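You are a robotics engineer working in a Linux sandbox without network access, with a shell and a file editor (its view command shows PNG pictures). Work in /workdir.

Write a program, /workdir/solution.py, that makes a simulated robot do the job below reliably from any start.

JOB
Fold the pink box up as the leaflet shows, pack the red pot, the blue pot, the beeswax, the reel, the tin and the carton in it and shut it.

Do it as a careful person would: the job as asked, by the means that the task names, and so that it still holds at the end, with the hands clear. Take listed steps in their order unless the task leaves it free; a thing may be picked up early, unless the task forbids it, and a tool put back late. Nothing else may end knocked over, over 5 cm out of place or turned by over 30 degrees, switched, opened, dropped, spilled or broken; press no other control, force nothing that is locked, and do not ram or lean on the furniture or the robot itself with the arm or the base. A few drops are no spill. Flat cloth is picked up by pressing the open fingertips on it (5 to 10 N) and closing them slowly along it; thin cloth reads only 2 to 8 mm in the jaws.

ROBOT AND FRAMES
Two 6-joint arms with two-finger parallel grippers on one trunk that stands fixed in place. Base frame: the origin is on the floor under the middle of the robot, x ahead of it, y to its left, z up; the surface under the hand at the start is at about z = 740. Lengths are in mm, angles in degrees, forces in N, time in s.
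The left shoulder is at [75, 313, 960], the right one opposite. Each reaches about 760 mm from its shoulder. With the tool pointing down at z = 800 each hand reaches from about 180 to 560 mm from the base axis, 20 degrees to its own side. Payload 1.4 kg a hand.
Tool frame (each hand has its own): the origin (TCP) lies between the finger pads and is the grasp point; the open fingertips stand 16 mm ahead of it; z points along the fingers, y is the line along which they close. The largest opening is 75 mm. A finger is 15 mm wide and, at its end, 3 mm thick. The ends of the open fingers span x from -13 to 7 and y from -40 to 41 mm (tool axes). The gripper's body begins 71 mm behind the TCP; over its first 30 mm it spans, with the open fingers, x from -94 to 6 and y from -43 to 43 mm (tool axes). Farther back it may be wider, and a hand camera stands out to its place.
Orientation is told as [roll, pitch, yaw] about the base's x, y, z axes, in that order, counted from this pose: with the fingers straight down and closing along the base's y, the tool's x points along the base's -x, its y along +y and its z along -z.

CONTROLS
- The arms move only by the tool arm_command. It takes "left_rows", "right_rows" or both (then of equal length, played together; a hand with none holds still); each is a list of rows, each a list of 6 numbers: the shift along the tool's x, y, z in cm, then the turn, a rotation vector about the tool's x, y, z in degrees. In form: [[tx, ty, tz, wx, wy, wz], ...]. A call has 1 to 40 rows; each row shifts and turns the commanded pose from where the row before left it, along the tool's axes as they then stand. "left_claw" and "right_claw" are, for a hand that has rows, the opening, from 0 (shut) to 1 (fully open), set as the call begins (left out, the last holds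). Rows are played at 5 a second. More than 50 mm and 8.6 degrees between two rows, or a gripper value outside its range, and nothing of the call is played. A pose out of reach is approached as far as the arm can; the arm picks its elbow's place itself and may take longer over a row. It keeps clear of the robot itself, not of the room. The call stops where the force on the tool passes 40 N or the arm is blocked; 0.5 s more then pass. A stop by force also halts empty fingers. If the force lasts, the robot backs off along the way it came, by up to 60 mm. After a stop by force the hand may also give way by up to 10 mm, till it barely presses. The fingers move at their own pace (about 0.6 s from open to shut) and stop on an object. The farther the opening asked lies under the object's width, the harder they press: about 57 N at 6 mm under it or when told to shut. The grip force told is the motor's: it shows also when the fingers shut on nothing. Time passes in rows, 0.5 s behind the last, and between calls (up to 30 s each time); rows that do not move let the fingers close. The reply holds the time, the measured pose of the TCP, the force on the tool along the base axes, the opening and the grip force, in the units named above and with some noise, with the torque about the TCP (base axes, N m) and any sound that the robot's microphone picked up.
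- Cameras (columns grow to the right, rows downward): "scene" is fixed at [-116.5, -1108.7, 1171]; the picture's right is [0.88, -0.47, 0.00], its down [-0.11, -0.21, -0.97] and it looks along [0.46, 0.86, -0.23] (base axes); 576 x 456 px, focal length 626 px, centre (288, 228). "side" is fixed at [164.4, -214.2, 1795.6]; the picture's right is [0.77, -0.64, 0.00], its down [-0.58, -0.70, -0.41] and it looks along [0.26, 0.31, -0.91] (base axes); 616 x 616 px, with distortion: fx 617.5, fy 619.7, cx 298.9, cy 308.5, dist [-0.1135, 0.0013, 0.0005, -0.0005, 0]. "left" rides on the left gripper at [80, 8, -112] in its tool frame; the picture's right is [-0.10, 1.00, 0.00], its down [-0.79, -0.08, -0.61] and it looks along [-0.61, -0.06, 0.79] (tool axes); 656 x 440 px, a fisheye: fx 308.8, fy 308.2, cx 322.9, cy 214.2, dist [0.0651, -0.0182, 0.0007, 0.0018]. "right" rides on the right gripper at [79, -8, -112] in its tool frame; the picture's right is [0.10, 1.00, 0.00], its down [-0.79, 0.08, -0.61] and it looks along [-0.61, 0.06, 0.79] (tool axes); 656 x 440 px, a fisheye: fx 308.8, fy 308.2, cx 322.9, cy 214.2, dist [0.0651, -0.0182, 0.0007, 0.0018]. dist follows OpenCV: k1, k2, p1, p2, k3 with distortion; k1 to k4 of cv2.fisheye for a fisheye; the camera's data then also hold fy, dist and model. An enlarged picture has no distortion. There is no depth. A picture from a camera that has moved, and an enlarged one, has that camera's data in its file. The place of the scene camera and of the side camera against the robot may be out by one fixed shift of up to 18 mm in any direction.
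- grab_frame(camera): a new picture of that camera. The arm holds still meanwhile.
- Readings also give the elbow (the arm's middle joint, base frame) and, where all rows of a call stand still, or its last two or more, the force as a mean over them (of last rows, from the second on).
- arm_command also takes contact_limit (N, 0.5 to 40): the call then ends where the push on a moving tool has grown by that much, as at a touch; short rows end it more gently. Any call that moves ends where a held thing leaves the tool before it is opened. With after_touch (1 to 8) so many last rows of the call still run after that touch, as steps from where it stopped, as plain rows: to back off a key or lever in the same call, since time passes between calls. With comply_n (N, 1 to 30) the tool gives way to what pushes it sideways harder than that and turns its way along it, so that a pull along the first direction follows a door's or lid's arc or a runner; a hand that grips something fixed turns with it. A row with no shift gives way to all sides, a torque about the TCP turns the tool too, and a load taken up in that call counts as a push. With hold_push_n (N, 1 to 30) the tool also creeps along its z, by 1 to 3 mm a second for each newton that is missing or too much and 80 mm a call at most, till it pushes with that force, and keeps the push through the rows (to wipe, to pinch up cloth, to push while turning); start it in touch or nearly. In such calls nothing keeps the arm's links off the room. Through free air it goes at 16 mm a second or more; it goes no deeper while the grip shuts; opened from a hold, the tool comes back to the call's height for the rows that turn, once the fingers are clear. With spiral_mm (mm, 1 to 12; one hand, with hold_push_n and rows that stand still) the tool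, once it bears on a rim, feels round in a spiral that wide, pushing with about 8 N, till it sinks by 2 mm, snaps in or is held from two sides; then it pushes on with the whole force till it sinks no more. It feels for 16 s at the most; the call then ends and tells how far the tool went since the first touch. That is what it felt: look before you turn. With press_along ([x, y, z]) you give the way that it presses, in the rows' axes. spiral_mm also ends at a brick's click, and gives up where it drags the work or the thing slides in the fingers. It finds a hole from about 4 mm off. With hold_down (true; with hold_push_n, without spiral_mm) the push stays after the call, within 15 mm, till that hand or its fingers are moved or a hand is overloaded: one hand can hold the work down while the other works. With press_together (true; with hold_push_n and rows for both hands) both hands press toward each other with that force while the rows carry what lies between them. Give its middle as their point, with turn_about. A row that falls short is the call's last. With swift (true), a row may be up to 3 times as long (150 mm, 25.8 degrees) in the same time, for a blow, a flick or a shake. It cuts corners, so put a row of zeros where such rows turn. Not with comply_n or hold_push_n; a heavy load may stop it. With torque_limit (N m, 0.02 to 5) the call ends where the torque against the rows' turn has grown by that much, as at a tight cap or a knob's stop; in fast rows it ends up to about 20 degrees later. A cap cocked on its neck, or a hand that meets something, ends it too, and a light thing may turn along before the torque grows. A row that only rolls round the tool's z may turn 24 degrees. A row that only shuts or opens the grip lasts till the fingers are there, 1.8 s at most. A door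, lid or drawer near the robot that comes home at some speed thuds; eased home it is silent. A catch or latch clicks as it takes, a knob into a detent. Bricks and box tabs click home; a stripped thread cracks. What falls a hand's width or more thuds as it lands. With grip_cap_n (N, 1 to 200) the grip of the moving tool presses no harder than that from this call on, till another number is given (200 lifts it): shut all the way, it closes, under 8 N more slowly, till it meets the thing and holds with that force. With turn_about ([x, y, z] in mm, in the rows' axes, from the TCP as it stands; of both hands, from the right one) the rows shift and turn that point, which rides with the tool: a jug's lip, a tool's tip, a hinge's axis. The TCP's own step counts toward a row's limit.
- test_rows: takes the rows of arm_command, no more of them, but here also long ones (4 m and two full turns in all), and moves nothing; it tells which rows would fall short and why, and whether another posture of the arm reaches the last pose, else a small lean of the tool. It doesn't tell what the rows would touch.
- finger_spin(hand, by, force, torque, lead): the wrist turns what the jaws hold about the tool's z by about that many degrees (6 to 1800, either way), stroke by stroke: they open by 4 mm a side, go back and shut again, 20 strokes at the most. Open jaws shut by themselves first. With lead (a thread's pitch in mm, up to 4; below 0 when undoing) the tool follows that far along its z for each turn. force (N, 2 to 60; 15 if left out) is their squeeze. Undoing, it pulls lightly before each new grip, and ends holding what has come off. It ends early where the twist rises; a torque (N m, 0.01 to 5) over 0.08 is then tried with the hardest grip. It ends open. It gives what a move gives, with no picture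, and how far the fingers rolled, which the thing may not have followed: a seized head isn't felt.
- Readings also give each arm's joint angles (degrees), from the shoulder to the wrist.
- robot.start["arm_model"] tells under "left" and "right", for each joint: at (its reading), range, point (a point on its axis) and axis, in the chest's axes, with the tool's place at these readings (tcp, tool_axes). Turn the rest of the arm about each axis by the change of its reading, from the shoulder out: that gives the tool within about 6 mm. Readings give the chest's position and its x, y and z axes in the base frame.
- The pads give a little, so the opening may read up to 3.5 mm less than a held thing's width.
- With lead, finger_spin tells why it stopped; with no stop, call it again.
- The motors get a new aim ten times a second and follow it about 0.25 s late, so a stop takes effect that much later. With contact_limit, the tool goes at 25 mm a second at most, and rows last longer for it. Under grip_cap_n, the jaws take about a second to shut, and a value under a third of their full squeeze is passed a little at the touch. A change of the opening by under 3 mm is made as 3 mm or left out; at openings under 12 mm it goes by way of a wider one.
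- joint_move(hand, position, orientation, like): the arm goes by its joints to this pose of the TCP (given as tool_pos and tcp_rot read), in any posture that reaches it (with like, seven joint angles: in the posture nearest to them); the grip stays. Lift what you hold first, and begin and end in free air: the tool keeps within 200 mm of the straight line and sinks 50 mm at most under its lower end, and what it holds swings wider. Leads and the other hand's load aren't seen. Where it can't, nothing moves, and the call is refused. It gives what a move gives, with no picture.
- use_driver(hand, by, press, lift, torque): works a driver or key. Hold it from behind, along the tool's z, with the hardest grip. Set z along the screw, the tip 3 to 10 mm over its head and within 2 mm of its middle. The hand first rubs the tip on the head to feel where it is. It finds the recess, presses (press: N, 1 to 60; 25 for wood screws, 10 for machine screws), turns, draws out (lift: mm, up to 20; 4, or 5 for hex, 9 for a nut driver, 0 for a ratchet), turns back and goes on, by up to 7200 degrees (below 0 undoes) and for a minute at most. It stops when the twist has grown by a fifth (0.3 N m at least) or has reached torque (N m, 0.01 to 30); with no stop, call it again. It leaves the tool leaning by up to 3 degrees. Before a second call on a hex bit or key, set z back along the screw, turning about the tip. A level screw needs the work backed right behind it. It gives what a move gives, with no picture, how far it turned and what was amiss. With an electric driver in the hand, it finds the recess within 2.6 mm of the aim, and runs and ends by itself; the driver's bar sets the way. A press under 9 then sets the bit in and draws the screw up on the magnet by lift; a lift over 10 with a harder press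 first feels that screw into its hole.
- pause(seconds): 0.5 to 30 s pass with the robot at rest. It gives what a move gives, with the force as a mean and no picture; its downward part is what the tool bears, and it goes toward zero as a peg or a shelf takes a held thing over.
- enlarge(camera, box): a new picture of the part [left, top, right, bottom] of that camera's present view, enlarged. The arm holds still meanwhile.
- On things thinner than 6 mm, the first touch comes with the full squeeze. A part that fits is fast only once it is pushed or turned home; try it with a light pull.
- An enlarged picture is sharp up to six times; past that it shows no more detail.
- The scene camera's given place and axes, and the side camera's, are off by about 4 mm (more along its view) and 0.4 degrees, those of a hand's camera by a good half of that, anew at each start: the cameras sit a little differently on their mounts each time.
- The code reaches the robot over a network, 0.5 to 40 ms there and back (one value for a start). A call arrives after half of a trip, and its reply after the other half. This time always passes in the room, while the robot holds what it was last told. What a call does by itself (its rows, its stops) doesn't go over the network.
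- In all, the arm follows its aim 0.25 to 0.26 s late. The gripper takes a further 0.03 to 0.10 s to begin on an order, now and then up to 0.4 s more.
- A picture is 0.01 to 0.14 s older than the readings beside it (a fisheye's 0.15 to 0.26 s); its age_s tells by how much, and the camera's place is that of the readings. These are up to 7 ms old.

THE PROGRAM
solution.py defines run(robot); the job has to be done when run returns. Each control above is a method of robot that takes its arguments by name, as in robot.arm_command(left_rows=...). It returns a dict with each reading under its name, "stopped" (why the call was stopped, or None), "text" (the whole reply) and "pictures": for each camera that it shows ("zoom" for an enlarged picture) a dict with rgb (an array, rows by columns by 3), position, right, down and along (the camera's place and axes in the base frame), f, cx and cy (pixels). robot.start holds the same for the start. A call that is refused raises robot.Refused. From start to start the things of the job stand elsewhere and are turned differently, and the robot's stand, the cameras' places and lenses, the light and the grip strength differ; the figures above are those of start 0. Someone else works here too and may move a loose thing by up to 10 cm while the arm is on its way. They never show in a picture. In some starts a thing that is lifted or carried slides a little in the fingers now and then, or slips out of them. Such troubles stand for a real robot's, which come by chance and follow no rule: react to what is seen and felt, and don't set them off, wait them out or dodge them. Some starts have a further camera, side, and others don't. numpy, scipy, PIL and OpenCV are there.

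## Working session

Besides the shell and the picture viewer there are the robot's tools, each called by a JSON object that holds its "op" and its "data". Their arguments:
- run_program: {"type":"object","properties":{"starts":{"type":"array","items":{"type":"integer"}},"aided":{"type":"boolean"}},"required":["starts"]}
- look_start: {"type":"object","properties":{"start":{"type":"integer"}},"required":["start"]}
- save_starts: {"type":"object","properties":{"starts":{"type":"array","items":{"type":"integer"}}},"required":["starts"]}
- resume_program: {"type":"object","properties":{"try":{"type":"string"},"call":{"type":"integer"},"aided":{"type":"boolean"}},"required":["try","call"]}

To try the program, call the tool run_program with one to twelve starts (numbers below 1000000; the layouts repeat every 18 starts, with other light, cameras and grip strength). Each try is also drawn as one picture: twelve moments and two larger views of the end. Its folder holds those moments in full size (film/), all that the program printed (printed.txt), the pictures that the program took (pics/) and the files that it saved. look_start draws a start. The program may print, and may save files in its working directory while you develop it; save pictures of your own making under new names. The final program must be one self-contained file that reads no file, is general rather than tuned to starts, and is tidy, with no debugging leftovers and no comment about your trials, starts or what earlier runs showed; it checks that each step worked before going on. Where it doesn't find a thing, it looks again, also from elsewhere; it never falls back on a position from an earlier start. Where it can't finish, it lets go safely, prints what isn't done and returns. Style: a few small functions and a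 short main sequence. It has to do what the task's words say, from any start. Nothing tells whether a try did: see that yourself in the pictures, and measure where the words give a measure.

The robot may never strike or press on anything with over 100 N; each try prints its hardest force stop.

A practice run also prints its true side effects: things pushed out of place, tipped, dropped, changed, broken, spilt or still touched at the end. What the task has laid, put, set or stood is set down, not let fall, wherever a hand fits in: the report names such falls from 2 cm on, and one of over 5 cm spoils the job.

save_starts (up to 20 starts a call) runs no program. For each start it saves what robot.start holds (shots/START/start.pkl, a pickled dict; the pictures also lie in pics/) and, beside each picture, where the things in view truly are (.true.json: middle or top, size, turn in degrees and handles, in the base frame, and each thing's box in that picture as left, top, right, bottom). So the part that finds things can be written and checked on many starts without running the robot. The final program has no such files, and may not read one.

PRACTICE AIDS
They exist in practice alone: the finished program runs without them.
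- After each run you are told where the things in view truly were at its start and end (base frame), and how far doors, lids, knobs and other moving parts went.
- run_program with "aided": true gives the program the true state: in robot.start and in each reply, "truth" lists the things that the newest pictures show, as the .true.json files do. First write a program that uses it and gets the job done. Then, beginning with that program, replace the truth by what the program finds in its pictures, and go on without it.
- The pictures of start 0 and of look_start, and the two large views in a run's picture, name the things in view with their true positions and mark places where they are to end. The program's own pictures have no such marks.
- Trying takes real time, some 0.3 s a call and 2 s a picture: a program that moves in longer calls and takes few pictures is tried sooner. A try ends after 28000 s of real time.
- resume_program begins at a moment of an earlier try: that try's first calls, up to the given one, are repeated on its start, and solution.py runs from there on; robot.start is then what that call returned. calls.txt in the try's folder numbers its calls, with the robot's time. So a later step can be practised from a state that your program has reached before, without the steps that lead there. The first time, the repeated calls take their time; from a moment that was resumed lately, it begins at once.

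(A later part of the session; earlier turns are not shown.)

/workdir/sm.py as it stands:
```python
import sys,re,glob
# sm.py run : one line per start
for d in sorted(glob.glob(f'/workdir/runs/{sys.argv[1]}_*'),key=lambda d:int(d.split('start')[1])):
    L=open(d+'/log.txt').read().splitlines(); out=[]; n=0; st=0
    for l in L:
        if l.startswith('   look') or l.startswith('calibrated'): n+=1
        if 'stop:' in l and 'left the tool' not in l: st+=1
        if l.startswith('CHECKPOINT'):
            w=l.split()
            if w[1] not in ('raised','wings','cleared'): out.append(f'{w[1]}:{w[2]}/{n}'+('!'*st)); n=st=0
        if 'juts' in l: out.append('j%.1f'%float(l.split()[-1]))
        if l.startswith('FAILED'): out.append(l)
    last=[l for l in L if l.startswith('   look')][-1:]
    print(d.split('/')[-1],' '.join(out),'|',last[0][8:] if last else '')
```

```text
truly, at the start (base frame, mm): pink box middle [401.0, 26.0, 741.0], turned 29.0 degrees; red pot middle [600.0, 359.0, 751.0], turned -87.0 degrees; pink box inside top [400.0, 27.0, 743.0], turned 29.0 degrees; blue pot middle [676.0, 117.0, 751.0], turned 113.0 degrees; beeswax middle [611.0, -129.0, 749.0], turned -129.0 degrees; reel middle [589.0, 82.0, 750.0], turned 80.0 degrees; tin middle [605.0, 295.0, 749.0], turned 70.0 degrees; carton middle [639.0, -10.0, 750.0], turned -139.0 degrees; teal peg bar middle [436.0, -478.0, 753.0], turned -87.0 degrees; pink peg bar middle [486.0, -482.0, 753.0], turned 88.0 degrees; pink peg bar middle [536.0, -478.0, 753.0], turned -89.0 degrees; yellow peg bar middle [586.0, -482.0, 753.0], turned -87.0 degrees; pink box lid flap middle [255.0, 290.0, 741.0], turned to 0.0 degrees (shut 90.0, open 0.0); teal peg bar middle [636.0, -478.0, 753.0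], turned -92.0 degrees; stud rail middle [654.0, -608.0, 748.0], turned -1.0 degrees; purple t-shirt middle [447.0, 719.0, 765.0], its own corners (two of the hem, then the upper outer ends) [[380.0, 717.0, 742.0], [446.0, 694.0, 767.0], [424.0, 799.0, 741.0], [426.0, 641.0, 741.0]], the middle of its top edge [517.0, 791.0, 741.0], 20% lying open
truly, at the end (base frame, mm): pink box middle [380.0, -38.0, 741.0], turned -3.0 degrees; red pot middle [413.0, 12.0, 754.0], turned -85.0 degrees; pink box inside top [380.0, -36.0, 743.0], turned -3.0 degrees; blue pot middle [355.0, 16.0, 754.0], turned 118.0 degrees; beeswax middle [350.0, -23.0, 752.0], turned -61.0 degrees; reel middle [406.0, -30.0, 753.0], turned 76.0 degrees; tin middle [416.0, -71.0, 752.0], turned 40.0 degrees; carton middle [354.0, -66.0, 753.0], turned -3.0 degrees; pink box lid middle [381.0, -31.0, 787.0], turned to 94.4 degrees (shut 90.0, open 0.0); pink box left lid wing middle [311.0, -30.0, 768.0], turned to 95.7 degrees (shut 90.0, open 0.0); pink box wall top middle [376.0, -116.0, 790.0], turned to 86.6 degrees (shut 90.0, open 0.0); pink box left side middle [304.0, -34.0, 766.0], turned to 89.5 degrees (shut 90.0, open 0.0); pink box left front ear middle [329.0, -114.0, 766.0], turned to 89.6 degrees (shut 90.0, open 0.0); pink box left back ear middle [335.0, 43.0, 766.0], turned to 89.7 degrees (shut 90.0, open 0.0); pink box inner wall middle [376.0, -113.0, 766.0], turned to 92.9 degrees (shut 90.0, open 0.0); pink box lid flap middle [377.0, -108.0, 764.0], turned to 84.8 degrees (shut 90.0, open 0.0)
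truly, parts that move: pink box lid flap turns from 90 (shut) to 0 (open) degrees: 0 at the start, 0 to 112.3 on the way, 84.8 at the end; pink box lid turns from 90 (shut) to 0 (open) degrees: -0 at the start, -0.3 to 94.4 on the way, 94.4 at the end; pink box back wall turns from 90 (shut) to 0 (open) degrees: -0 at the start, -0.9 to 90.6 on the way, 88.6 at the end; pink box left front ear turns from 90 (shut) to 0 (open) degrees: -0 at the start, -68.3 to 172.1 on the way, 89.6 at the end; pink box left side turns from 90 (shut) to 0 (open) degrees: -0 at the start, -0 to 159 on the way, 89.5 at the end; pink box left lid wing turns from 90 (shut) to 0 (open) degrees: 0 at the start, 0 to 172 on the way, 95.7 at the end; pink box left back ear turns from 90 (shut) to 0 (open) degrees: 0 at the start, -68.3 to 172.1 on the way, 89.7 at the end; pink box right lid wing turns from 90 (shut) to 0 (open) degrees: 0 at the start, 0 to 172 on the way, 93.8 at the end

start 41: the program ran to its end; ended at 1377 s after 769 calls; force stops 0; side effects: none; picture: runs/090_start41/film.png
truly, at the start (base frame, mm): pink box middle [372.0, 26.0, 741.0], turned -12.0 degrees; red pot middle [597.0, 183.0, 751.0], turned -40.0 degrees; pink box inside top [372.0, 28.0, 743.0], turned -12.0 degrees; blue pot middle [603.0, 39.0, 751.0], turned 51.0 degrees; beeswax middle [510.0, -207.0, 749.0], turned 157.0 degrees; reel middle [564.0, 111.0, 750.0], turned 7.0 degrees; tin middle [611.0, -105.0, 749.0], turned -166.0 degrees; carton middle [537.0, -111.0, 750.0], turned -169.0 degrees; pink box inner wall middle [339.0, -130.0, 741.0], turned to 0.0 degrees (shut 90.0, open 0.0); pink box wall top middle [344.0, -104.0, 741.0], turned to -0.0 degrees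 (shut 90.0, open 0.0); pink box front wall middle [350.0, -77.0, 741.0], turned to -0.0 degrees (shut 90.0, open 0.0); pink box left front ear middle [251.0, -58.0, 741.0], turned to -0.0 degrees (shut 90.0, open 0.0); pink box right front ear middle [448.0, -99.0, 741.0], turned to -0.0 degrees (shut 90.0, open 0.0); pink box left side middle [273.0, 47.0, 741.0], turned to -0.0 degrees (shut 90.0, open 0.0); pink box left lid wing middle [326.0, 250.0, 741.0], turned to 0.0 degrees (shut 90.0, open 0.0); pink box lid flap middle [433.0, 322.0, 741.0], turned to 0.0 degrees (shut 90.0, open 0.0)
truly, at the end (base frame, mm): pink box middle [383.0, -32.0, 741.0], turned -7.0 degrees; red pot middle [425.0, 16.0, 754.0], turned -52.0 degrees; pink box inside top [383.0, -31.0, 743.0], turned -7.0 degrees; blue pot middle [363.0, 21.0, 754.0], turned 90.0 degrees; beeswax middle [355.0, -17.0, 752.0], turned -133.0 degrees; reel middle [407.0, -26.0, 753.0], turned -22.0 degrees; tin middle [416.0, -71.0, 752.0], turned -104.0 degrees; carton middle [356.0, -58.0, 753.0], turned 171.0 degrees; teal peg bar middle [386.0, -528.0, 753.0], turned -87.0 degrees; pink peg bar middle [436.0, -532.0, 753.0], turned 88.0 degrees; pink peg bar middle [486.0, -528.0, 753.0], turned -89.0 degrees; pink box wall top middle [373.0, -110.0, 790.0], turned to 85.2 degrees (shut 90.0, open 0.0); purple t-shirt middle [397.0, 669.0, 765.0], its own corners (two of the hem, then the upper outer ends) [[330.0, 667.0, 742.0], [396.0, 644.0, 767.0], [374.0, 749.0, 741.0], [376.0, 591.0, 741.0]], the middle of its top edge [467.0, 741.0, 741.0], 20% lying open; pink box left front ear middle [326.0, -104.0, 766.0], turned to 89.6 degrees (shut 90.0, open 0.0); yellow peg bar middle [536.0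, -532.0, 753.0], turned -87.0 degrees; pink box front wall middle [373.0, -113.0, 766.0], turned to 89.4 degrees (shut 90.0, open 0.0)
truly, parts that move: pink box inner wall turns from 90 (shut) to 0 (open) degrees: 0 at the start, 0 to 111.4 on the way, 93.9 at the end; pink box wall top turns from 90 (shut) to 0 (open) degrees: -0 at the start, -0.2 to 97.4 on the way, 85.2 at the end; pink box front wall turns from 90 (shut) to 0 (open) degrees: -0 at the start, -0.3 to 90.6 on the way, 89.4 at the end; pink box left front ear turns from 90 (shut) to 0 (open) degrees: -0 at the start, -72.5 to 172.1 on the way, 89.6 at the end; pink box right front ear turns from 90 (shut) to 0 (open) degrees: -0 at the start, -38.1 to 172.1 on the way, 89.6 at the end; pink box left side turns from 90 (shut) to 0 (open) degrees: -0 at the start, -0 to 160 on the way, 89.6 at the end; pink box left lid wing turns from 90 (shut) to 0 (open) degrees: 0 at the start, 0 to 172 on the way, 95.2 at the end; pink box lid flap turns from 90 (shut) to 0 (open) degrees: 0 at the start, 0 to 124.2 on the way, 85.4 at the end

start 42: the program ran to its end; ended at 1188 s after 652 calls; force stops 0; side effects: none; picture: runs/090_start42/film.png
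truly, at the start (base frame, mm): pink box middle [391.0, -122.0, 741.0], turned 20.0 degrees; red pot middle [603.0, -155.0, 751.0], turned -132.0 degrees; pink box inside top [390.0, -120.0, 743.0], turned 20.0 degrees; blue pot middle [656.0, -3.0, 751.0], turned -93.0 degrees; beeswax middle [564.0, -309.0, 749.0], turned 88.0 degrees; reel middle [617.0, 156.0, 750.0], turned 88.0 degrees; tin middle [617.0, -226.0, 749.0], turned 75.0 degrees; carton middle [563.0, -52.0, 750.0], turned -70.0 degrees; purple t-shirt middle [447.0, 519.0, 765.0], its own corners (two of the hem, then the upper outer ends) [[380.0, 517.0, 742.0], [446.0, 494.0, 767.0], [424.0, 599.0, 741.0], [426.0, 441.0, 741.0]], the middle of its top edge [517.0, 592.0, 741.0], 20% lying open; pink box left front ear middle [333.0, -257.0, 741.0], turned to -0.0 degrees (shut 90.0, open 0.0); pink box front wall middle [427.0, -221.0, 741.0], turned to -0.0 degrees (shut 90.0, open 0.0); pink box left side middle [296.0, -156.0, 741.0], turned to -0.0 degrees (shut 90.0, open 0.0); pink box wall top middle [436.0, -247.0, 741.0], turned to -0.0 degrees (shut 90.0, open 0.0); pink box inner wall middle [446.0, -272.0, 741.0], turned to 0.0 degrees (shut 90.0, open 0.0); pink box right front ear middle [522.0, -188.0, 741.0], turned to -0.0 degrees (shut 90.0, open 0.0); pink box left back ear middle [261.0, -57.0, 741.0], turned to 0.0 degrees (shut 90.0, open 0.0)
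truly, at the end (base frame, mm): pink box middle [391.0, -46.0, 741.0], turned 3.0 degrees; red pot middle [421.0, 7.0, 754.0], turned -54.0 degrees; pink box inside top [391.0, -44.0, 743.0], turned 3.0 degrees; blue pot middle [362.0, 7.0, 754.0], turned -57.0 degrees; beeswax middle [359.0, -38.0, 752.0], turned -177.0 degrees; reel middle [416.0, -40.0, 753.0], turned 129.0 degrees; tin middle [429.0, -81.0, 752.0], turned 160.0 degrees; carton middle [368.0, -80.0, 753.0], turned 4.0 degrees; pink box lid middle [391.0, -39.0, 786.0], turned to 94.7 degrees (shut 90.0, open 0.0); pink box left lid wing middle [320.0, -45.0, 768.0], turned to 92.8 degrees (shut 90.0, open 0.0); pink box left side middle [315.0, -50.0, 766.0], turned to 89.6 degrees (shut 90.0, open 0.0); pink box wall top middle [396.0, -124.0, 790.0], turned to 86.4 degrees (shut 90.0, open 0.0); pink box left back ear middle [337.0, 30.0, 766.0], turned to 89.8 degrees (shut 90.0, open 0.0); pink box left front ear middle [348.0, -127.0, 766.0], turned to 89.6 degrees (shut 90.0, open 0.0); pink box inner wall middle [395.0, -120.0, 766.0], turned to 92.7 degrees (shut 90.0, open 0.0); pink box lid flap middle [395.0, -116.0, 763.0], turned to 85.1 degrees (shut 90.0, open 0.0)
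truly, parts that move: pink box left front ear turns from 90 (shut) to 0 (open) degrees: -0 at the start, -64 to 172.1 on the way, 89.6 at the end; pink box front wall turns from 90 (shut) to 0 (open) degrees: -0 at the start, -0.3 to 90.7 on the way, 89.4 at the end; pink box left side turns from 90 (shut) to 0 (open) degrees: -0 at the start, -0 to 157.7 on the way, 89.6 at the end; pink box wall top turns from 90 (shut) to 0 (open) degrees: -0 at the start, -0.6 to 97.3 on the way, 86.4 at the end; pink box inner wall turns from 90 (shut) to 0 (open) degrees: 0 at the start, 0 to 110.3 on the way, 92.7 at the end; pink box right front ear turns from 90 (shut) to 0 (open) degrees: -0 at the start, -39.2 to 172.1 on the way, 89.6 at the end; pink box left back ear turns from 90 (shut) to 0 (open) degrees: 0 at the start, -64 to 172.1 on the way, 89.8 at the end; pink box lid turns from 90 (shut) to 0 (open) degrees: 0 at the start, -0.3 to 94.7 on the way, 94.7 at the end

start 45: the program ran to its end; ended at 1381 s after 790 calls; force stops 0; side effects: none; picture: runs/090_start45/film.png
truly, at the start (base frame, mm): pink box middle [319.0, -103.0, 741.0], turned -27.0 degrees; red pot middle [523.0, 231.0, 751.0], turned -126.0 degrees; pink box inside top [319.0, -102.0, 743.0], turned -27.0 degrees; blue pot middle [585.0, 121.0, 751.0], turned 155.0 degrees; beeswax middle [546.0, -232.0, 749.0], turned -90.0 degrees; reel middle [559.0, -3.0, 750.0], turned 125.0 degrees; tin middle [618.0, -243.0, 749.0], turned -37.0 degrees; carton middle [573.0, -173.0, 750.0], turned 151.0 degrees; pink box left back ear middle [276.0, 36.0, 741.0], turned to 0.0 degrees (shut 90.0, open 0.0); pink box left lid wing middle [332.0, 124.0, 741.0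], turned to 0.0 degrees (shut 90.0, open 0.0); teal peg bar middle [336.0, -578.0, 753.0], turned -87.0 degrees; pink box back wall middle [366.0, -9.0, 741.0], turned to -0.0 degrees (shut 90.0, open 0.0); pink box left side middle [229.0, -58.0, 741.0], turned to -0.0 degrees (shut 90.0, open 0.0); pink box lid middle [411.0, 81.0, 741.0], turned to 0.0 degrees (shut 90.0, open 0.0); pink peg bar middle [386.0, -582.0, 753.0], turned 88.0 degrees; pink peg bar middle [436.0, -578.0, 753.0], turned -89.0 degrees
truly, at the end (base frame, mm): pink box middle [390.0, -39.0, 741.0], turned 6.0 degrees; red pot middle [419.0, 14.0, 754.0], turned -100.0 degrees; pink box inside top [390.0, -37.0, 743.0], turned 6.0 degrees; blue pot middle [359.0, 14.0, 754.0], turned 152.0 degrees; beeswax middle [363.0, -27.0, 752.0], turned -7.0 degrees; reel middle [416.0, -32.0, 753.0], turned -169.0 degrees; tin middle [432.0, -74.0, 752.0], turned 51.0 degrees; carton middle [372.0, -72.0, 753.0], turned -175.0 degrees; teal peg bar middle [336.0, -578.0, 753.0], turned -87.0 degrees; pink peg bar middle [386.0, -582.0, 753.0], turned 88.0 degrees; purple t-shirt middle [347.0, 619.0, 765.0], its own corners (two of the hem, then the upper outer ends) [[280.0, 617.0, 742.0], [346.0, 594.0, 767.0], [324.0, 699.0, 741.0], [326.0, 541.0, 741.0]], the middle of its top edge [417.0, 691.0, 741.0], 20% lying open; pink peg bar middle [436.0, -578.0, 753.0], turned -89.0 degrees; pink box left front ear middle [350.0, -121.0, 766.0], turned to 89.6 degrees (shut 90.0, open 0.0); yellow peg bar middle [486.0, -582.0, 753.0], turned -87.0 degrees; pink box wall top middle [398.0, -117.0, 790.0], turned to 89.3 degrees (shut 90.0, open 0.0); pink box front wall middle [398.0, -120.0, 766.0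], turned to 89.4 degrees (shut 90.0, open 0.0)
truly, parts that move: pink box left back ear turns from 90 (shut) to 0 (open) degrees: 0 at the start, -77.4 to 172.1 on the way, 89.2 at the end; pink box left lid wing turns from 90 (shut) to 0 (open) degrees: 0 at the start, 0 to 172 on the way, 90.9 at the end; pink box back wall turns from 90 (shut) to 0 (open) degrees: -0 at the start, -0.2 to 90.6 on the way, 52.6 at the end; pink box left side turns from 90 (shut) to 0 (open) degrees: -0 at the start, -0 to 160.9 on the way, 89.6 at the end; pink box lid turns from 90 (shut) to 0 (open) degrees: 0 at the start, -0.5 to 93.2 on the way, 57.6 at the end; pink box front wall turns from 90 (shut) to 0 (open) degrees: -0 at the start, -0.3 to 90.6 on the way, 89.4 at the end; pink box wall top turns from 90 (shut) to 0 (open) degrees: -0 at the start, -0.5 to 97.2 on the way, 89.3 at the end; pink box inner wall turns from 90 (shut) to 0 (open) degrees: 0 at the start, 0 to 111.6 on the way, 89.9 at the end

start 46: the program ran to its end; ended at 1181 s after 604 calls; force stops 0; side effects: none; picture: runs/090_start46/film.png
truly, at the start (base frame, mm): pink box middle [385.0, -80.0, 741.0], turned 35.0 degrees; red pot middle [520.0, 87.0, 751.0], turned -170.0 degrees; pink box inside top [384.0, -79.0, 743.0], turned 35.0 degrees; blue pot middle [618.0, -32.0, 751.0], turned -13.0 degrees; beeswax middle [597.0, -348.0, 749.0], turned -140.0 degrees; reel middle [644.0, 39.0, 750.0], turned 1.0 degrees; tin middle [636.0, -142.0, 749.0], turned 119.0 degrees; carton middle [597.0, -238.0, 750.0], turned 83.0 degrees; purple t-shirt middle [447.0, 519.0, 765.0], its own corners (two of the hem, then the upper outer ends) [[380.0, 517.0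, 742.0], [446.0, 494.0, 767.0], [424.0, 599.0, 741.0], [426.0, 441.0, 741.0]], the middle of its top edge [517.0, 591.0, 741.0], 20% lying open; pink box left front ear middle [364.0, -226.0, 741.0], turned to -0.0 degrees (shut 90.0, open 0.0); pink box wall top middle [461.0, -189.0, 741.0], turned to -0.0 degrees (shut 90.0, open 0.0); pink box front wall middle [446.0, -167.0, 741.0], turned to -0.0 degrees (shut 90.0, open 0.0); pink box inner wall middle [477.0, -211.0, 741.0], turned to 0.0 degrees (shut 90.0, open 0.0); pink box left side middle [302.0, -138.0, 741.0], turned to -0.0 degrees (shut 90.0, open 0.0); pink box right front ear middle [529.0, -110.0, 741.0], turned to -0.0 degrees (shut 90.0, open 0.0); pink box left back ear middle [242.0, -52.0, 741.0], turned to 0.0 degrees (shut 90.0, open 0.0)
truly, at the end (base frame, mm): pink box middle [386.0, -82.0, 741.0], turned -2.0 degrees; red pot middle [385.0, -188.0, 751.0], turned 131.0 degrees; pink box inside top [386.0, -80.0, 743.0], turned -2.0 degrees; blue pot middle [314.0, -185.0, 751.0], turned 16.0 degrees; beeswax middle [597.0, -348.0, 749.0], turned -140.0 degrees; reel middle [461.0, -191.0, 750.0], turned -26.0 degrees; tin middle [636.0, -144.0, 749.0], turned 119.0 degrees; carton middle [597.0, -238.0, 750.0], turned 83.0 degrees; purple t-shirt middle [447.0, 519.0, 765.0], its own corners (two of the hem, then the upper outer ends) [[380.0, 517.0, 742.0], [446.0, 494.0, 767.0], [424.0, 599.0, 741.0], [426.0, 441.0, 741.0]], the middle of its top edge [517.0, 591.0, 741.0], 20% lying open; pink box left front ear middle [335.0, -158.0, 766.0], turned to 89.6 degrees (shut 90.0, open 0.0); pink box wall top middle [383.0, -160.0, 790.0], turned to 86.6 degrees (shut 90.0, open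 0.0); pink box lid flap middle [396.0, 133.0, 891.0], turned to 54.2 degrees (shut 90.0, open 0.0); pink box front wall middle [383.0, -163.0, 766.0], turned to 89.4 degrees (shut 90.0, open 0.0); pink box inner wall middle [383.0, -156.0, 766.0], turned to 92.5 degrees (shut 90.0, open 0.0); pink box right front ear middle [430.0, -162.0, 766.0], turned to 89.6 degrees (shut 90.0, open 0.0); pink box left lid wing middle [322.0, 83.0, 825.0], turned to 92.1 degrees (shut 90.0, open 0.0)
truly, parts that move: pink box left front ear turns from 90 (shut) to 0 (open) degrees: -0 at the start, -66.7 to 172.1 on the way, 89.6 at the end; pink box wall top turns from 90 (shut) to 0 (open) degrees: -0 at the start, -0.3 to 97.3 on the way, 86.6 at the end; pink box front wall turns from 90 (shut) to 0 (open) degrees: -0 at the start, -0.3 to 90.6 on the way, 89.4 at the end; pink box inner wall turns from 90 (shut) to 0 (open) degrees: 0 at the start, 0 to 111.3 on the way, 92.5 at the end; pink box left side turns from 90 (shut) to 0 (open) degrees: -0 at the start, -0 to 158.5 on the way, 89.2 at the end; pink box right front ear turns from 90 (shut) to 0 (open) degrees: -0 at the start, -35.8 to 172.1 on the way, 89.6 at the end; pink box left back ear turns from 90 (shut) to 0 (open) degrees: 0 at the start, -66.7 to 172.1 on the way, 91.4 at the end; pink box lid turns from 90 (shut) to 0 (open) degrees: -0 at the start, -0.3 to 84.1 on the way, 83.9 at the end

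start 47: the program ran to its end; ended at 261 s after 231 calls; force stops 0; side effects: none; picture: runs/090_start47/film.png
truly, at the start (base frame, mm): pink box middle [307.0, 42.0, 741.0], turned -12.0 degrees; red pot middle [547.0, 51.0, 751.0], turned -177.0 degrees; pink box inside top [308.0, 43.0, 743.0], turned -12.0 degrees; blue pot middle [491.0, -21.0, 751.0], turned -96.0 degrees; beeswax middle [432.0, -231.0, 749.0], turned -154.0 degrees; reel middle [560.0, -120.0, 750.0], turned 85.0 degrees; tin middle [303.0, -294.0, 749.0], turned 46.0 degrees; carton middle [479.0, -148.0, 750.0], turned 46.0 degrees; pink box left side middle [209.0, 63.0, 741.0], turned to -0.0 degrees (shut 90.0, open 0.0); pink box right front ear middle [382.0, -85.0, 741.0], turned to -0.0 degrees (shut 90.0, open 0.0); pink box inner wall middle [273.0, -115.0, 741.0], turned to 0.0 degrees (shut 90.0, open 0.0); pink box back wall middle [330.0, 145.0, 741.0], turned to -0.0 degrees (shut 90.0, open 0.0); pink box left back ear middle [232.0, 166.0, 741.0], turned to 0.0 degrees (shut 90.0, open 0.0); pink box wall top middle [279.0, -88.0, 741.0], turned to -0.0 degrees (shut 90.0, open 0.0); pink box front wall middle [285.0, -62.0, 741.0], turned to -0.0 degrees (shut 90.0, open 0.0); pink box left front ear middle [186.0, -42.0, 741.0], turned to -0.0 degrees (shut 90.0, open 0.0)
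truly, at the end (base frame, mm): pink box middle [307.0, 42.0, 741.0], turned -12.0 degrees; red pot middle [570.0, 59.0, 751.0], turned -176.0 degrees; pink box inside top [308.0, 43.0, 743.0], turned -12.0 degrees; blue pot middle [523.0, -218.0, 751.0], turned -119.0 degrees; beeswax middle [526.0, -301.0, 749.0], turned -164.0 degrees; reel middle [571.0, -156.0, 750.0], turned 81.0 degrees; tin middle [303.0, -294.0, 749.0], turned 46.0 degrees; carton middle [479.0, -148.0, 750.0], turned 46.0 degrees; pink box lid flap middle [372.0, 337.0, 741.0], turned to 0.0 degrees (shut 90.0, open 0.0); pink box left lid wing middle [264.0, 266.0, 741.0], turned to 0.0 degrees (shut 90.0, open 0.0); purple t-shirt middle [347.0, 569.0, 765.0], its own corners (two of the hem, then the upper outer ends) [[280.0, 567.0, 742.0], [346.0, 544.0, 767.0], [324.0, 649.0, 741.0], [326.0, 491.0, 741.0]], the middle of its top edge [417.0, 641.0, 741.0], 20% lying open; pink box lid middle [351.0, 243.0, 741.0], turned to 0.0 degrees (shut 90.0, open 0.0); teal peg bar middle [336.0, -628.0, 753.0], turned -87.0 degrees; pink box left back ear middle [232.0, 166.0, 741.0], turned to 0.0 degrees (shut 90.0, open 0.0); pink box right lid wing middle [440.0, 227.0, 741.0], turned to 0.0 degrees (shut 90.0, open 0.0); pink peg bar middle [386.0, -632.0, 753.0], turned 88.0 degrees
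truly, parts that move: pink box left side turns from 90 (shut) to 0 (open) degrees: -0 at the start, -0 to -0 on the way, -0 at the end; pink box right front ear turns from 90 (shut) to 0 (open) degrees: -0 at the start, -0 to -0 on the way, -0 at the end; pink box inner wall turns from 90 (shut) to 0 (open) degrees: 0 at the start, 0 to 0 on the way, 0 at the end; pink box back wall turns from 90 (shut) to 0 (open) degrees: -0 at the start, -0 to -0 on the way, -0 at the end; pink box left back ear turns from 90 (shut) to 0 (open) degrees: 0 at the start, 0 to 0 on the way, 0 at the end; pink box wall top turns from 90 (shut) to 0 (open) degrees: -0 at the start, -0 to -0 on the way, -0 at the end; pink box front wall turns from 90 (shut) to 0 (open) degrees: -0 at the start, -0 to -0 on the way, -0 at the end; pink box left front ear turns from 90 (shut) to 0 (open) degrees: -0 at the start, -0 to -0 on the way, -0 at the end

start 49: the program ran to its end; ended at 1435 s after 782 calls; force stops 0; side effects: none; picture: runs/090_start49/film.png
truly, at the start (base frame, mm): pink box middle [424.0, -62.0, 741.0], turned 14.0 degrees; red pot middle [666.0, 247.0, 751.0], turned 114.0 degrees; pink box inside top [424.0, -61.0, 743.0], turned 14.0 degrees; blue pot middle [684.0, -33.0, 751.0], turned -118.0 degrees; beeswax middle [643.0, -243.0, 749.0], turned -15.0 degrees; reel middle [586.0, 102.0, 750.0], turned -136.0 degrees; tin middle [755.0, -243.0, 749.0], turned -14.0 degrees; carton middle [690.0, -113.0, 750.0], turned -94.0 degrees; pink box left front ear middle [353.0, -191.0, 741.0], turned to -0.0 degrees (shut 90.0, open 0.0); pink box left side middle [327.0, -86.0, 741.0], turned to -0.0 degrees (shut 90.0, open 0.0);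 pink box front wall middle [450.0, -165.0, 741.0], turned to -0.0 degrees (shut 90.0, open 0.0); pink box wall top middle [456.0, -191.0, 741.0], turned to -0.0 degrees (shut 90.0, open 0.0); pink box inner wall middle [463.0, -218.0, 741.0], turned to 0.0 degrees (shut 90.0, open 0.0); purple t-shirt middle [497.0, 619.0, 765.0], its own corners (two of the hem, then the upper outer ends) [[430.0, 617.0, 742.0], [496.0, 594.0, 767.0], [474.0, 699.0, 741.0], [476.0, 541.0, 741.0]], the middle of its top edge [567.0, 691.0, 741.0], 20% lying open; pink box left back ear middle [301.0, 16.0, 741.0], turned to 0.0 degrees (shut 90.0, open 0.0); pink box right front ear middle [548.0, -142.0, 741.0], turned to -0.0 degrees (shut 90.0, open 0.0)
truly, at the end (base frame, mm): pink box middle [380.0, -48.0, 741.0], turned -4.0 degrees; red pot middle [415.0, 3.0, 754.0], turned 158.0 degrees; pink box inside top [380.0, -46.0, 743.0], turned -4.0 degrees; blue pot middle [354.0, 11.0, 754.0], turned -70.0 degrees; beeswax middle [351.0, -35.0, 752.0], turned 58.0 degrees; reel middle [409.0, -43.0, 753.0], turned -141.0 degrees; tin middle [415.0, -87.0, 752.0], turned 98.0 degrees; carton middle [356.0, -80.0, 753.0], turned -3.0 degrees; pink box lid middle [380.0, -41.0, 787.0], turned to 94.6 degrees (shut 90.0, open 0.0); pink box left lid wing middle [310.0, -38.0, 768.0], turned to 95.8 degrees (shut 90.0, open 0.0); pink box left side middle [303.0, -42.0, 766.0], turned to 90.0 degrees (shut 90.0, open 0.0); pink box wall top middle [374.0, -126.0, 790.0], turned to 87.5 degrees (shut 90.0, open 0.0); pink box left back ear middle [336.0, 34.0, 765.0], turned to 89.9 degrees (shut 90.0, open 0.0); pink box left front ear middle [327.0, -123.0, 765.0], turned to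 89.6 degrees (shut 90.0, open 0.0); pink box back wall middle [386.0, 34.0, 766.0], turned to 87.6 degrees (shut 90.0, open 0.0); pink box inner wall middle [374.0, -123.0, 766.0], turned to 91.6 degrees (shut 90.0, open 0.0)
truly, parts that move: pink box left front ear turns from 90 (shut) to 0 (open) degrees: -0 at the start, -77.8 to 172.1 on the way, 89.6 at the end; pink box left side turns from 90 (shut) to 0 (open) degrees: -0 at the start, -0 to 161 on the way, 90 at the end; pink box front wall turns from 90 (shut) to 0 (open) degrees: -0 at the start, -0.3 to 90.7 on the way, 89.4 at the end; pink box wall top turns from 90 (shut) to 0 (open) degrees: -0 at the start, -0 to 98.2 on the way, 87.5 at the end; pink box inner wall turns from 90 (shut) to 0 (open) degrees: 0 at the start, 0 to 103.7 on the way, 91.6 at the end; pink box left back ear turns from 90 (shut) to 0 (open) degrees: 0 at the start, -77.8 to 172.1 on the way, 89.9 at the end; pink box right front ear turns from 90 (shut) to 0 (open) degrees: -0 at the start, -36.8 to 172.1 on the way, 89.6 at the end; pink box left lid wing turns from 90 (shut) to 0 (open) degrees: 0 at the start, 0 to 172 on the way, 95.8 at the end

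start 52: the program ran to its end; ended at 1329 s after 724 calls; force stops 0; side effects: none; picture: runs/090_start52/film.png
truly, at the start (base frame, mm): pink box middle [462.0, -127.0, 741.0], turned -166.0 degrees; red pot middle [476.0, 275.0, 751.0], turned -64.0 degrees; pink box inside top [462.0, -129.0, 743.0], turned -166.0 degrees; blue pot middle [627.0, -89.0, 751.0], turned -79.0 degrees; beeswax middle [689.0, -218.0, 749.0], turned 65.0 degrees; reel middle [616.0, 245.0, 750.0], turned 15.0 degrees; tin middle [667.0, 145.0, 749.0], turned -60.0 degrees; carton middle [596.0, 100.0, 750.0], turned 91.0 degrees; pink box right side middle [364.0, -152.0, 741.0], turned to 0.0 degrees (shut 90.0, open 0.0); pink box right front ear middle [338.0, -48.0, 741.0], turned to -0.0 degrees (shut 90.0, open 0.0); pink box front wall middle [436.0, -25.0, 741.0], turned to -0.0 degrees (shut 90.0, open 0.0); pink box right back ear middle [390.0, -254.0, 741.0], turned to 0.0 degrees (shut 90.0, open 0.0); pink box wall top middle [429.0, 2.0, 741.0], turned to 0.0 degrees (shut 90.0, open 0.0); pink box inner wall middle [423.0, 28.0, 741.0], turned to 0.0 degrees (shut 90.0, open 0.0); pink box back wall middle [488.0, -230.0, 741.0], turned to -0.0 degrees (shut 90.0, open 0.0); pink box left side middle [560.0, -103.0, 741.0], turned to -0.0 degrees (shut 90.0, open 0.0)
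truly, at the end (base frame, mm): pink box middle [385.0, 30.0, 741.0], turned 179.0 degrees; red pot middle [354.0, -23.0, 754.0], turned -151.0 degrees; pink box inside top [385.0, 29.0, 743.0], turned 179.0 degrees; blue pot middle [418.0, -21.0, 754.0], turned -115.0 degrees; beeswax middle [421.0, 21.0, 752.0], turned 35.0 degrees; reel middle [365.0, 23.0, 753.0], turned -69.0 degrees; tin middle [353.0, 63.0, 752.0], turned -105.0 degrees; carton middle [413.0, 61.0, 753.0], turned -2.0 degrees; pink box lid middle [385.0, 24.0, 786.0], turned to 94.5 degrees (shut 90.0, open 0.0); pink box right lid wing middle [314.0, 27.0, 768.0], turned to 92.2 degrees (shut 90.0, open 0.0); pink box wall top middle [386.0, 109.0, 790.0], turned to 85.0 degrees (shut 90.0, open 0.0); pink box right side middle [308.0, 32.0, 766.0], turned to 89.6 degrees (shut 90.0, open 0.0); pink box right back ear middle [334.0, -47.0, 766.0], turned to 90.6 degrees (shut 90.0, open 0.0); pink box right front ear middle [339.0, 110.0, 766.0], turned to 89.6 degrees (shut 90.0, open 0.0); pink box back wall middle [383.0, -52.0, 766.0], turned to 87.9 degrees (shut 90.0, open 0.0); pink box inner wall middle [386.0, 105.0, 766.0], turned to 94.1 degrees (shut 90.0, open 0.0)
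truly, parts that move: pink box right side turns from 90 (shut) to 0 (open) degrees: 0 at the start, 0 to 152.3 on the way, 89.6 at the end; pink box right front ear turns from 90 (shut) to 0 (open) degrees: -0 at the start, -46 to 172.1 on the way, 89.6 at the end; pink box front wall turns from 90 (shut) to 0 (open) degrees: -0 at the start, -0.3 to 90.6 on the way, 89.4 at the end; pink box right back ear turns from 90 (shut) to 0 (open) degrees: 0 at the start, -45.9 to 172.1 on the way, 90.6 at the end; pink box wall top turns from 90 (shut) to 0 (open) degrees: 0 at the start, -0.5 to 97.6 on the way, 85 at the end; pink box inner wall turns from 90 (shut) to 0 (open) degrees: 0 at the start, 0 to 111 on the way, 94.1 at the end; pink box back wall turns from 90 (shut) to 0 (open) degrees: -0 at the start, -0.6 to 90.6 on the way, 87.9 at the end; pink box left side turns from 90 (shut) to 0 (open) degrees: -0 at the start, -0 to 148.4 on the way, 89 at the end

start 67: the program ran to its end; ended at 1534 s after 809 calls; force stops 0; side effects: none; picture: runs/090_start67/film.png
truly, at the start (base frame, mm): pink box middle [424.0, -62.0, 741.0], turned 14.0 degrees; red pot middle [666.0, 247.0, 751.0], turned 114.0 degrees; pink box inside top [424.0, -61.0, 743.0], turned 14.0 degrees; blue pot middle [684.0, -33.0, 751.0], turned -118.0 degrees; beeswax middle [643.0, -243.0, 749.0], turned -15.0 degrees; reel middle [586.0, 102.0, 750.0], turned -136.0 degrees; tin middle [755.0, -243.0, 749.0], turned -14.0 degrees; carton middle [690.0, -113.0, 750.0], turned -94.0 degrees; purple t-shirt middle [497.0, 619.0, 765.0], its own corners (two of the hem, then the upper outer ends) [[430.0, 617.0, 742.0], [496.0, 594.0, 767.0], [474.0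, 699.0, 741.0], [476.0, 541.0, 741.0]], the middle of its top edge [567.0, 691.0, 741.0], 20% lying open; teal peg bar middle [486.0, -578.0, 753.0], turned -87.0 degrees; pink box lid flap middle [351.0, 231.0, 741.0], turned to 0.0 degrees (shut 90.0, open 0.0); pink peg bar middle [536.0, -582.0, 753.0], turned 88.0 degrees; pink box left front ear middle [353.0, -191.0, 741.0], turned to -0.0 degrees (shut 90.0, open 0.0); pink box inner wall middle [463.0, -218.0, 741.0], turned to 0.0 degrees (shut 90.0, open 0.0); pink peg bar middle [586.0, -578.0, 753.0], turned -89.0 degrees; pink box right lid wing middle [462.0, 163.0, 741.0], turned to 0.0 degrees (shut 90.0, open 0.0)
truly, at the end (base frame, mm): pink box middle [388.0, -37.0, 741.0], turned 2.0 degrees; red pot middle [420.0, 17.0, 754.0], turned 102.0 degrees; pink box inside top [388.0, -36.0, 743.0], turned 2.0 degrees; blue pot middle [359.0, 11.0, 754.0], turned -5.0 degrees; beeswax middle [355.0, -25.0, 752.0], turned 73.0 degrees; reel middle [413.0, -29.0, 753.0], turned -93.0 degrees; tin middle [426.0, -69.0, 752.0], turned 73.0 degrees; carton middle [365.0, -63.0, 753.0], turned 1.0 degrees; pink box lid middle [388.0, -30.0, 786.0], turned to 94.8 degrees (shut 90.0, open 0.0); pink box left lid wing middle [317.0, -35.0, 768.0], turned to 92.7 degrees (shut 90.0, open 0.0); pink box left side middle [311.0, -40.0, 766.0], turned to 89.8 degrees (shut 90.0, open 0.0); pink box wall top middle [391.0, -116.0, 790.0], turned to 86.0 degrees (shut 90.0, open 0.0); pink box left back ear middle [336.0, 39.0, 766.0], turned to 90.1 degrees (shut 90.0, open 0.0); pink box left front ear middle [343.0, -117.0, 766.0], turned to 89.6 degrees (shut 90.0, open 0.0); pink box back wall middle [385.0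, 45.0, 766.0], turned to 87.6 degrees (shut 90.0, open 0.0); pink box inner wall middle [390.0, -112.0, 766.0], turned to 93.1 degrees (shut 90.0, open 0.0)
truly, parts that move: pink box lid flap turns from 90 (shut) to 0 (open) degrees: 0 at the start, 0 to 116.7 on the way, 84.9 at the end; pink box left front ear turns from 90 (shut) to 0 (open) degrees: -0 at the start, -76.9 to 172.1 on the way, 89.6 at the end; pink box inner wall turns from 90 (shut) to 0 (open) degrees: 0 at the start, 0 to 110 on the way, 93.1 at the end; pink box right lid wing turns from 90 (shut) to 0 (open) degrees: 0 at the start, 0 to 172 on the way, 95 at the end; pink box left lid wing turns from 90 (shut) to 0 (open) degrees: 0 at the start, 0 to 172 on the way, 92.7 at the end; pink box left side turns from 90 (shut) to 0 (open) degrees: -0 at the start, -0 to 161 on the way, 89.8 at the end; pink box lid turns from 90 (shut) to 0 (open) degrees: 0 at the start, -0.3 to 94.8 on the way, 94.8 at the end; pink box left back ear turns from 90 (shut) to 0 (open) degrees: 0 at the start, -76.9 to 172.1 on the way, 90.1 at the end
```

```bash
cd /workdir; python3 sm.py 090; for s in 37 46; do echo == $s; awk '/CHECKPOINT edges/{f=1} f' runs/090_start$s/log.txt | cut -c1-200 | tail -n 45; done
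```

```text
090_start36 found:47/1 laid:123/1 sides:200/6 fears:247/4 bears:293/4 tray:362/4 edges:483/9 gathered:542/4 open:572/2 packed:677/7 j-0.1 done:809/1 | 87 t=1466 wrong=0.086 (399,-38,1) (401,-43,741,1,0) lid=92.6/94
090_start37 found:47/1 laid:91/1 sides:203/9 fears:250/4 bears:296/4 tray:350/4 edges:483/10 gathered:550/5 open:580/2 FAILED the reel is not in the box | 104 t=1289 wrong=0.028 (375,-32,-9) (374,-30,741,-8,0) back=33.4/36 lid=5.8/19
090_start38 found:47/1 laid:81/1 sides:155/6 fears:202/4 bears:248/4 tray:320/5 edges:452/10 gathered:531/6 open:561/2 packed:671/8 j-0.1 done:728/1 | 93 t=1352 wrong=0.098 (382,-37,-2) (379,-41,741,-2,0) lid=93.2/95
090_start39 found:47/1 laid:113/2 sides:229/9 fears:276/4 bears:322/4 tray:389/5 edges:525/10 gathered:608/6 open:638/2 packed:728/6 j0.1 done:787/1 | 100 t=1478 wrong=0.109 (383,-33,-3) (380,-38,741,-3,0) lid=92.6/94
090_start41 found:47/1 laid:117/1 sides:219/8 fears:266/4 bears:312/4 tray:370/4 edges:490/9 gathered:537/3 open:567/2 packed:663/7 j26.5 j-0.6 FAILED the lid does not stay shut | 87 t=1368 wrong=0.095 (376,-28,-7) (383,-32,741,-7,0) lid=80.0/94
090_start42 found:47/1 laid:82/1 sides:183/8 fears:222/3 bears:268/4 tray:322/4 edges:443/9 gathered:473/2 open:503/2 packed:593/6 j0.0 done:652/1 | 78 t=1188 wrong=0.101 (388,-43,3) (391,-46,741,3,0) lid=91.6/95
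090_start45 found:47/1 laid:107/1 sides:194/7 fears:241/4 bears:287/4 tray:344/4 edges:477/10 gathered:508/2 open:538/2 packed:643/7 j23.5 j9.6 j0.0 FAILED the box does not look as it should | failed 86 0.223
090_start46 found:47/1 laid:95/1 sides:194/8 fears:241/4 bears:287/4 tray:345/4 edges:466/9 gathered:529/4! FAILED the back wall does not stand | 73 t=1171 wrong=0.021 (385,-80,-3) (386,-82,741,-2,0) back=5.0/-0 lid=50.2/84
090_start47 found:47/1 FAILED the table is not clear for folding | 
090_start49 found:47/1 laid:81/1 sides:180/8 fears:227/4 bears:273/4 tray:327/4 edges:447/9 gathered:564/9 open:594/2 packed:684/6 j-0.2 done:782/1 | 95 t=1435 wrong=0.083 (392,-54,-4) (380,-48,741,-4,0) lid=93.4/95
090_start52 found:47/1 laid:98/1 sides:215/9 fears:262/4 bears:308/4 tray:365/4 edges:494/10 gathered:547/4 open:577/2 packed:667/6 j-0.1 done:724/1 | 86 t=1328 wrong=0.115 (372,39,179) (385,30,741,179,0) lid=93.9/94
090_start67 found:47/1 laid:86/1 sides:163/6 fears:210/4 bears:256/4 tray:313/4 edges:428/9 gathered:589/13 open:619/2 packed:751/10 j-0.1 done:809/1 | 115 t=1534 wrong=0.089 (399,-33,2) (388,-37,741,2,0) lid=93.1/95
== 37
   reel 0.40 [ 288.13 -241.96] 0 was [ 287.63 -242.46] (array([ 289.8, -240.9,  750. ]), -65.0, 0)
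   look 83 t=1175 wrong=0.027 (375,-33,-9) (374,-30,741,-8,0) back=37.3/36 lid=2.2/19
   reel 0.39 [ 288.63 -242.96] 0 was [ 288.13 -241.96] (array([ 289.8, -240.9,  750. ]), -65.0, 0)
   stop:  [('right hand out of reach, approached as far as the arm can', "row 1 (row 1: the arm would meet the robot's body; short by 5.0 mm and 0.0 degrees)")]
took reel right -166 25 r (-68,-229,48) d(0,0,0) e(0,0,0) F(-0,0,-1) o66 | [374, -30, 741, -8] 
down False r (-68,-229,48) d(0,0,0) e(0,0,0) F(-0,0,-1) o66 | [374, -30, 741, -8] 
   reel 0.43 [ 287.63 -240.96] 0 was [ 288.63 -242.96] (array([ 289.8, -240.9,  750. ]), -65.0, 0)
   look 86 t=1192 wrong=0.027 (375,-32,-9) (374,-30,741,-8,0) back=38.4/36 lid=0.7/19
   reel 0.43 [ 288.13 -243.46] 0 was [ 287.63 -240.96] (array([ 289.8, -240.9,  750. ]), -65.0, 0)
   stop:  [('right hand out of reach, approached as far as the arm can', "row 1 (row 1: the arm would meet the robot's body; short by 4.0 mm and 0.0 degrees)")]
took reel right -165 25 r (-73,-229,47) d(0,0,0) e(0,0,0) F(1,-0,-2) o66 | [374, -30, 741, -8] 
down False r (-73,-229,47) d(0,0,0) e(0,0,0) F(1,-0,-2) o66 | [374, -30, 741, -8] 
   reel 0.41 [ 287.13 -241.46] 0 was [ 288.13 -243.46] (array([ 289.8, -240.9,  750. ]), -65.0, 0)
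   look 89 t=1208 wrong=0.028 (375,-32,-9) (374,-30,741,-8,0) back=36.2/36 lid=2.5/19
   reel 0.42 [ 289.13 -243.96] 0 was [ 287.13 -241.46] (array([ 289.8, -240.9,  750. ]), -65.0, 0)
   stop:  [('right hand out of reach, approached as far as the arm can', "row 1 (row 1: the arm would meet the robot's body; short by 5.0 mm and 0.0 degrees)")]
took reel right -166 25 r (-70,-230,48) d(0,0,0) e(0,0,0) F(1,-0,-2) o66 | [374, -30, 741, -8] 
down False r (-70,-230,48) d(0,0,0) e(0,0,0) F(1,-0,-2) o66 | [374, -30, 741, -8] 
   reel 0.42 [ 288.13 -241.96] 0 was [ 289.13 -243.96] (array([ 289.8, -240.9,  750. ]), -65.0, 0)
   look 92 t=1224 wrong=0.031 (375,-32,-9) (374,-30,741,-8,0) back=35.6/36 lid=3.5/19
   reel 0.39 [ 288.63 -242.96] 0 was [ 288.13 -241.96] (array([ 289.8, -240.9,  750. ]), -65.0, 0)
   stop:  [('right hand out of reach, approached as far as the arm can', "row 1 (row 1: the arm would meet the robot's body; short by 5.0 mm and 0.0 degrees)")]
took reel right -166 25 r (-71,-228,48) d(0,0,0) e(0,0,0) F(0,-0,-2) o66 | [374, -30, 741, -8] 
down False r (-71,-228,48) d(0,0,0) e(0,0,0) F(0,-0,-2) o66 | [374, -30, 741, -8] 
   reel 0.45 [ 287.63 -242.46] 0 was [ 288.63 -242.96] (array([ 289.8, -240.9,  750. ]), -65.0, 0)
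   look 95 t=1240 wrong=0.028 (375,-33,-9) (374,-30,741,-8,0) back=35.3/36 lid=5.0/19
   reel 0.40 [ 288.13 -243.46] 0 was [ 287.63 -242.46] (array([ 289.8, -240.9,  750. ]), -65.0, 0)
   stop:  [('right hand out of reach, approached as far as the arm can', "row 1 (row 1: the arm would meet the robot's body; short by 4.0 mm and 0.0 degrees)")]
took reel right -166 25 r (-71,-228,48) d(0,0,0) e(0,0,0) F(1,0,-2) o66 | [374, -30, 741, -8] 
down False r (-71,-228,48) d(0,0,0) e(0,0,0) F(1,0,-2) o66 | [374, -30, 741, -8] 
   reel 0.41 [ 287.13 -241.46] 0 was [ 288.13 -243.46] (array([ 289.8, -240.9,  750. ]), -65.0, 0)
   look 98 t=1257 wrong=0.029 (375,-33,-9) (374,-30,741,-8,0) back=32.7/36 lid=6.7/19
   reel 0.40 [ 289.13 -243.96] 0 was [ 287.13 -241.46] (array([ 289.8, -240.9,  750. ]), -65.0, 0)
   stop:  [('right hand out of reach, approached as far as the arm can', "row 1 (row 1: the arm would meet the robot's body; short by 5.0 mm and 0.0 degrees)")]
took reel right -166 25 r (-71,-227,48) d(0,0,0) e(0,0,0) F(-0,-0,-2) o66 | [374, -30, 741, -8] 
down False r (-71,-227,48) d(0,0,0) e(0,0,0) F(-0,-0,-2) o66 | [374, -30, 741, -8] 
   reel 0.44 [ 288.13 -241.96] 0 was [ 289.13 -243.96] (array([ 289.8, -240.9,  750. ]), -65.0, 0)
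   look 101 t=1273 wrong=0.027 (375,-32,-9) (374,-30,741,-8,0) back=34.5/36 lid=4.4/19
   reel 0.39 [ 288.63 -242.96] 0 was [ 288.13 -241.96] (array([ 289.8, -240.9,  750. ]), -65.0, 0)
   stop:  [('right hand out of reach, approached as far as the arm can', "row 1 (row 1: the arm would meet the robot's body; short by 5.0 mm and 0.0 degrees)")]
took reel right -166 25 r (-69,-228,47) d(0,0,0) e(0,0,0) F(-0,-1,-2) o66 | [374, -30, 741, -8] 
down False r (-69,-228,47) d(0,0,0) e(0,0,0) F(-0,-1,-2) o66 | [374, -30, 741, -8] 
   reel 0.41 [ 289.13 -242.46] 0 was [ 288.63 -242.96] (array([ 289.8, -240.9,  750. ]), -65.0, 0)
   look 104 t=1289 wrong=0.028 (375,-32,-9) (374,-30,741,-8,0) back=33.4/36 lid=5.8/19
FAILED the reel is not in the box
== 46
CHECKPOINT edges 466 t=861
   red pot 0.91 [563.57  32.74] 0 was [564.57  32.24] (array([565. ,  32.2, 751. ]), -172.0, 0)
took red pot left 152 25 l (181,82,4) d(-1,-2,-1) e(-3,1,0) F(5,-3,-1) o37 | [382, -44, 742, -2] 
down True l (11,-130,5) d(-1,1,0) e(1,1,-2) F(1,-2,-2) o37 | [382, -44, 742, -2] 
   look 62 t=894 wrong=0.026 (381,-43,-3) (382,-44,742,-2,0) 
   blue pot 0.80 [618.5 -34. ] 0 was [615. -30.] (array([616.4, -34.2, 751. ]), -13.0, 0)
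took blue pot right -154 32 r (240,22,7) d(1,2,1) e(2,-1,3) F(-0,-0,-1) o36 | [382, -44, 742, -2] 
down True r (-61,-142,5) d(-1,-0,-0) e(1,2,1) F(1,1,-4) o36 | [382, -44, 742, -2] 
   look 64 t=921 wrong=0.027 (381,-43,-3) (382,-44,742,-2,0) 
   reel 0.81 [642.5  35. ] 0 was [645.   37.5] (array([643. ,  36.6, 750. ]), 1.0, 0)
took reel left 156 39 l (261,88,6) d(1,-0,0) e(-1,-1,2) F(-0,-0,-1) o45 | [382, -44, 742, -2] 
down True l (86,-141,7) d(0,-1,1) e(0,-0,-2) F(-3,2,-1) o45 | [382, -44, 742, -2] 
   look 66 t=958 wrong=0.027 (381,-43,-3) (382,-44,742,-2,0) 
   tin 1.02 [ 635. -146.] 0 was [ 637.5 -145. ] (array([ 633.5, -144.4,  749. ]), 119.0, 0)
took tin right -165 32 r (260,-92,6) d(-1,-1,1) e(-2,1,-5) F(4,1,-1) o34 | [382, -44, 742, -2] flap=54.4
   stop:  [('right hand out of reach, approached as far as the arm can', "row 2 (row 2: the arm would meet the robot's body; short by 4.0 mm and 0.0 degrees)")]
down True r (259,-90,6) d(-2,1,1) e(1,0,6) F(1,0,-2) o34 | [382, -44, 742, -2] 
   look 68 t=993 wrong=0.025 (381,-43,-3) (382,-44,742,-2,0) 
CHECKPOINT gathered 529 t=993
gripped r (-3,-80,24) d(-3,-1,-4) e(-5,2,-1) F(2,-0,-7) o9 | [382, -43, 741, -2] inner=90.6
flap held l (-3,290,14) d(-3,-2,-1) e(-6,5,1) F(1,-0,-3) o2 | [382, -43, 742, -2] 
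lifted l (-0,163,192) d(-0,1,-6) e(6,3,-1) F(6,-5,4) o2 | [383, -43, 744, -3] flap=39.7 lid=43.3
freed l (-1,293,127) d(-1,-2,-0) e(2,-2,-2) F(0,-0,1) o26 | [383, -43, 742, -2] flap=54.5
   look 69 t=1028 wrong=0.025 (382,-42,-3) (383,-43,741,-2,0) back=5.6/-0 lid=15.4/14
gripped r (-0,-79,24) d(-0,-1,-3) e(-4,-0,-2) F(-2,-1,-9) o9 | [383, -43, 741, -2] 
upright l (2,75,118) d(2,19,0) e(25,2,16) F(3,-10,-4) o0 r (-0,-87,24) d(-0,-9,-3) e(-17,2,-3) F(-1,2,-10) o9 | [383, -53, 741, -2] lid=82.6
   look 70 t=1064 wrong=0.020 (382,-52,-3) (383,-53,741,-2,0) back=5.2/-0 lid=44.7/83
gripped r (-0,-80,24) d(-0,-1,-3) e(-4,1,-1) F(-1,-1,-8) o9 | [383, -53, 741, -2] 
upright l (3,76,117) d(3,20,0) e(25,7,17) F(6,-11,-5) o0 r (-0,-88,24) d(0,-9,-3) e(-16,2,-3) F(-1,3,-8) o9 | [385, -63, 741, -2] 
   look 71 t=1100 wrong=0.020 (384,-62,-3) (385,-63,741,-2,0) back=3.7/-0 lid=49.0/84
gripped r (-1,-80,24) d(-1,-1,-3) e(-4,1,-1) F(-0,-0,-9) o9 | [385, -62, 741, -2] inner=93.5 top=87.1
upright l (3,77,118) d(3,20,1) e(27,5,18) F(2,-10,-5) o0 r (-1,-88,24) d(-1,-9,-3) e(-16,2,-4) F(-0,3,-10) o9 | [386, -72, 741, -3] 
   look 72 t=1135 wrong=0.021 (384,-71,-3) (386,-72,741,-3,0) back=7.0/-0 lid=46.5/84
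gripped r (-0,-80,23) d(-0,-2,-4) e(-3,0,-2) F(-2,-0,-10) o9 | [386, -72, 741, -2] 
upright l (3,77,118) d(3,20,1) e(28,6,16) F(2,-9,-4) o0 r (-0,-88,23) d(0,-9,-4) e(-16,2,-2) F(-1,3,-10) o9 | [386, -82, 741, -3] 
   look 73 t=1171 wrong=0.021 (385,-80,-3) (386,-82,741,-2,0) back=5.0/-0 lid=50.2/84
FAILED the back wall does not stand
```

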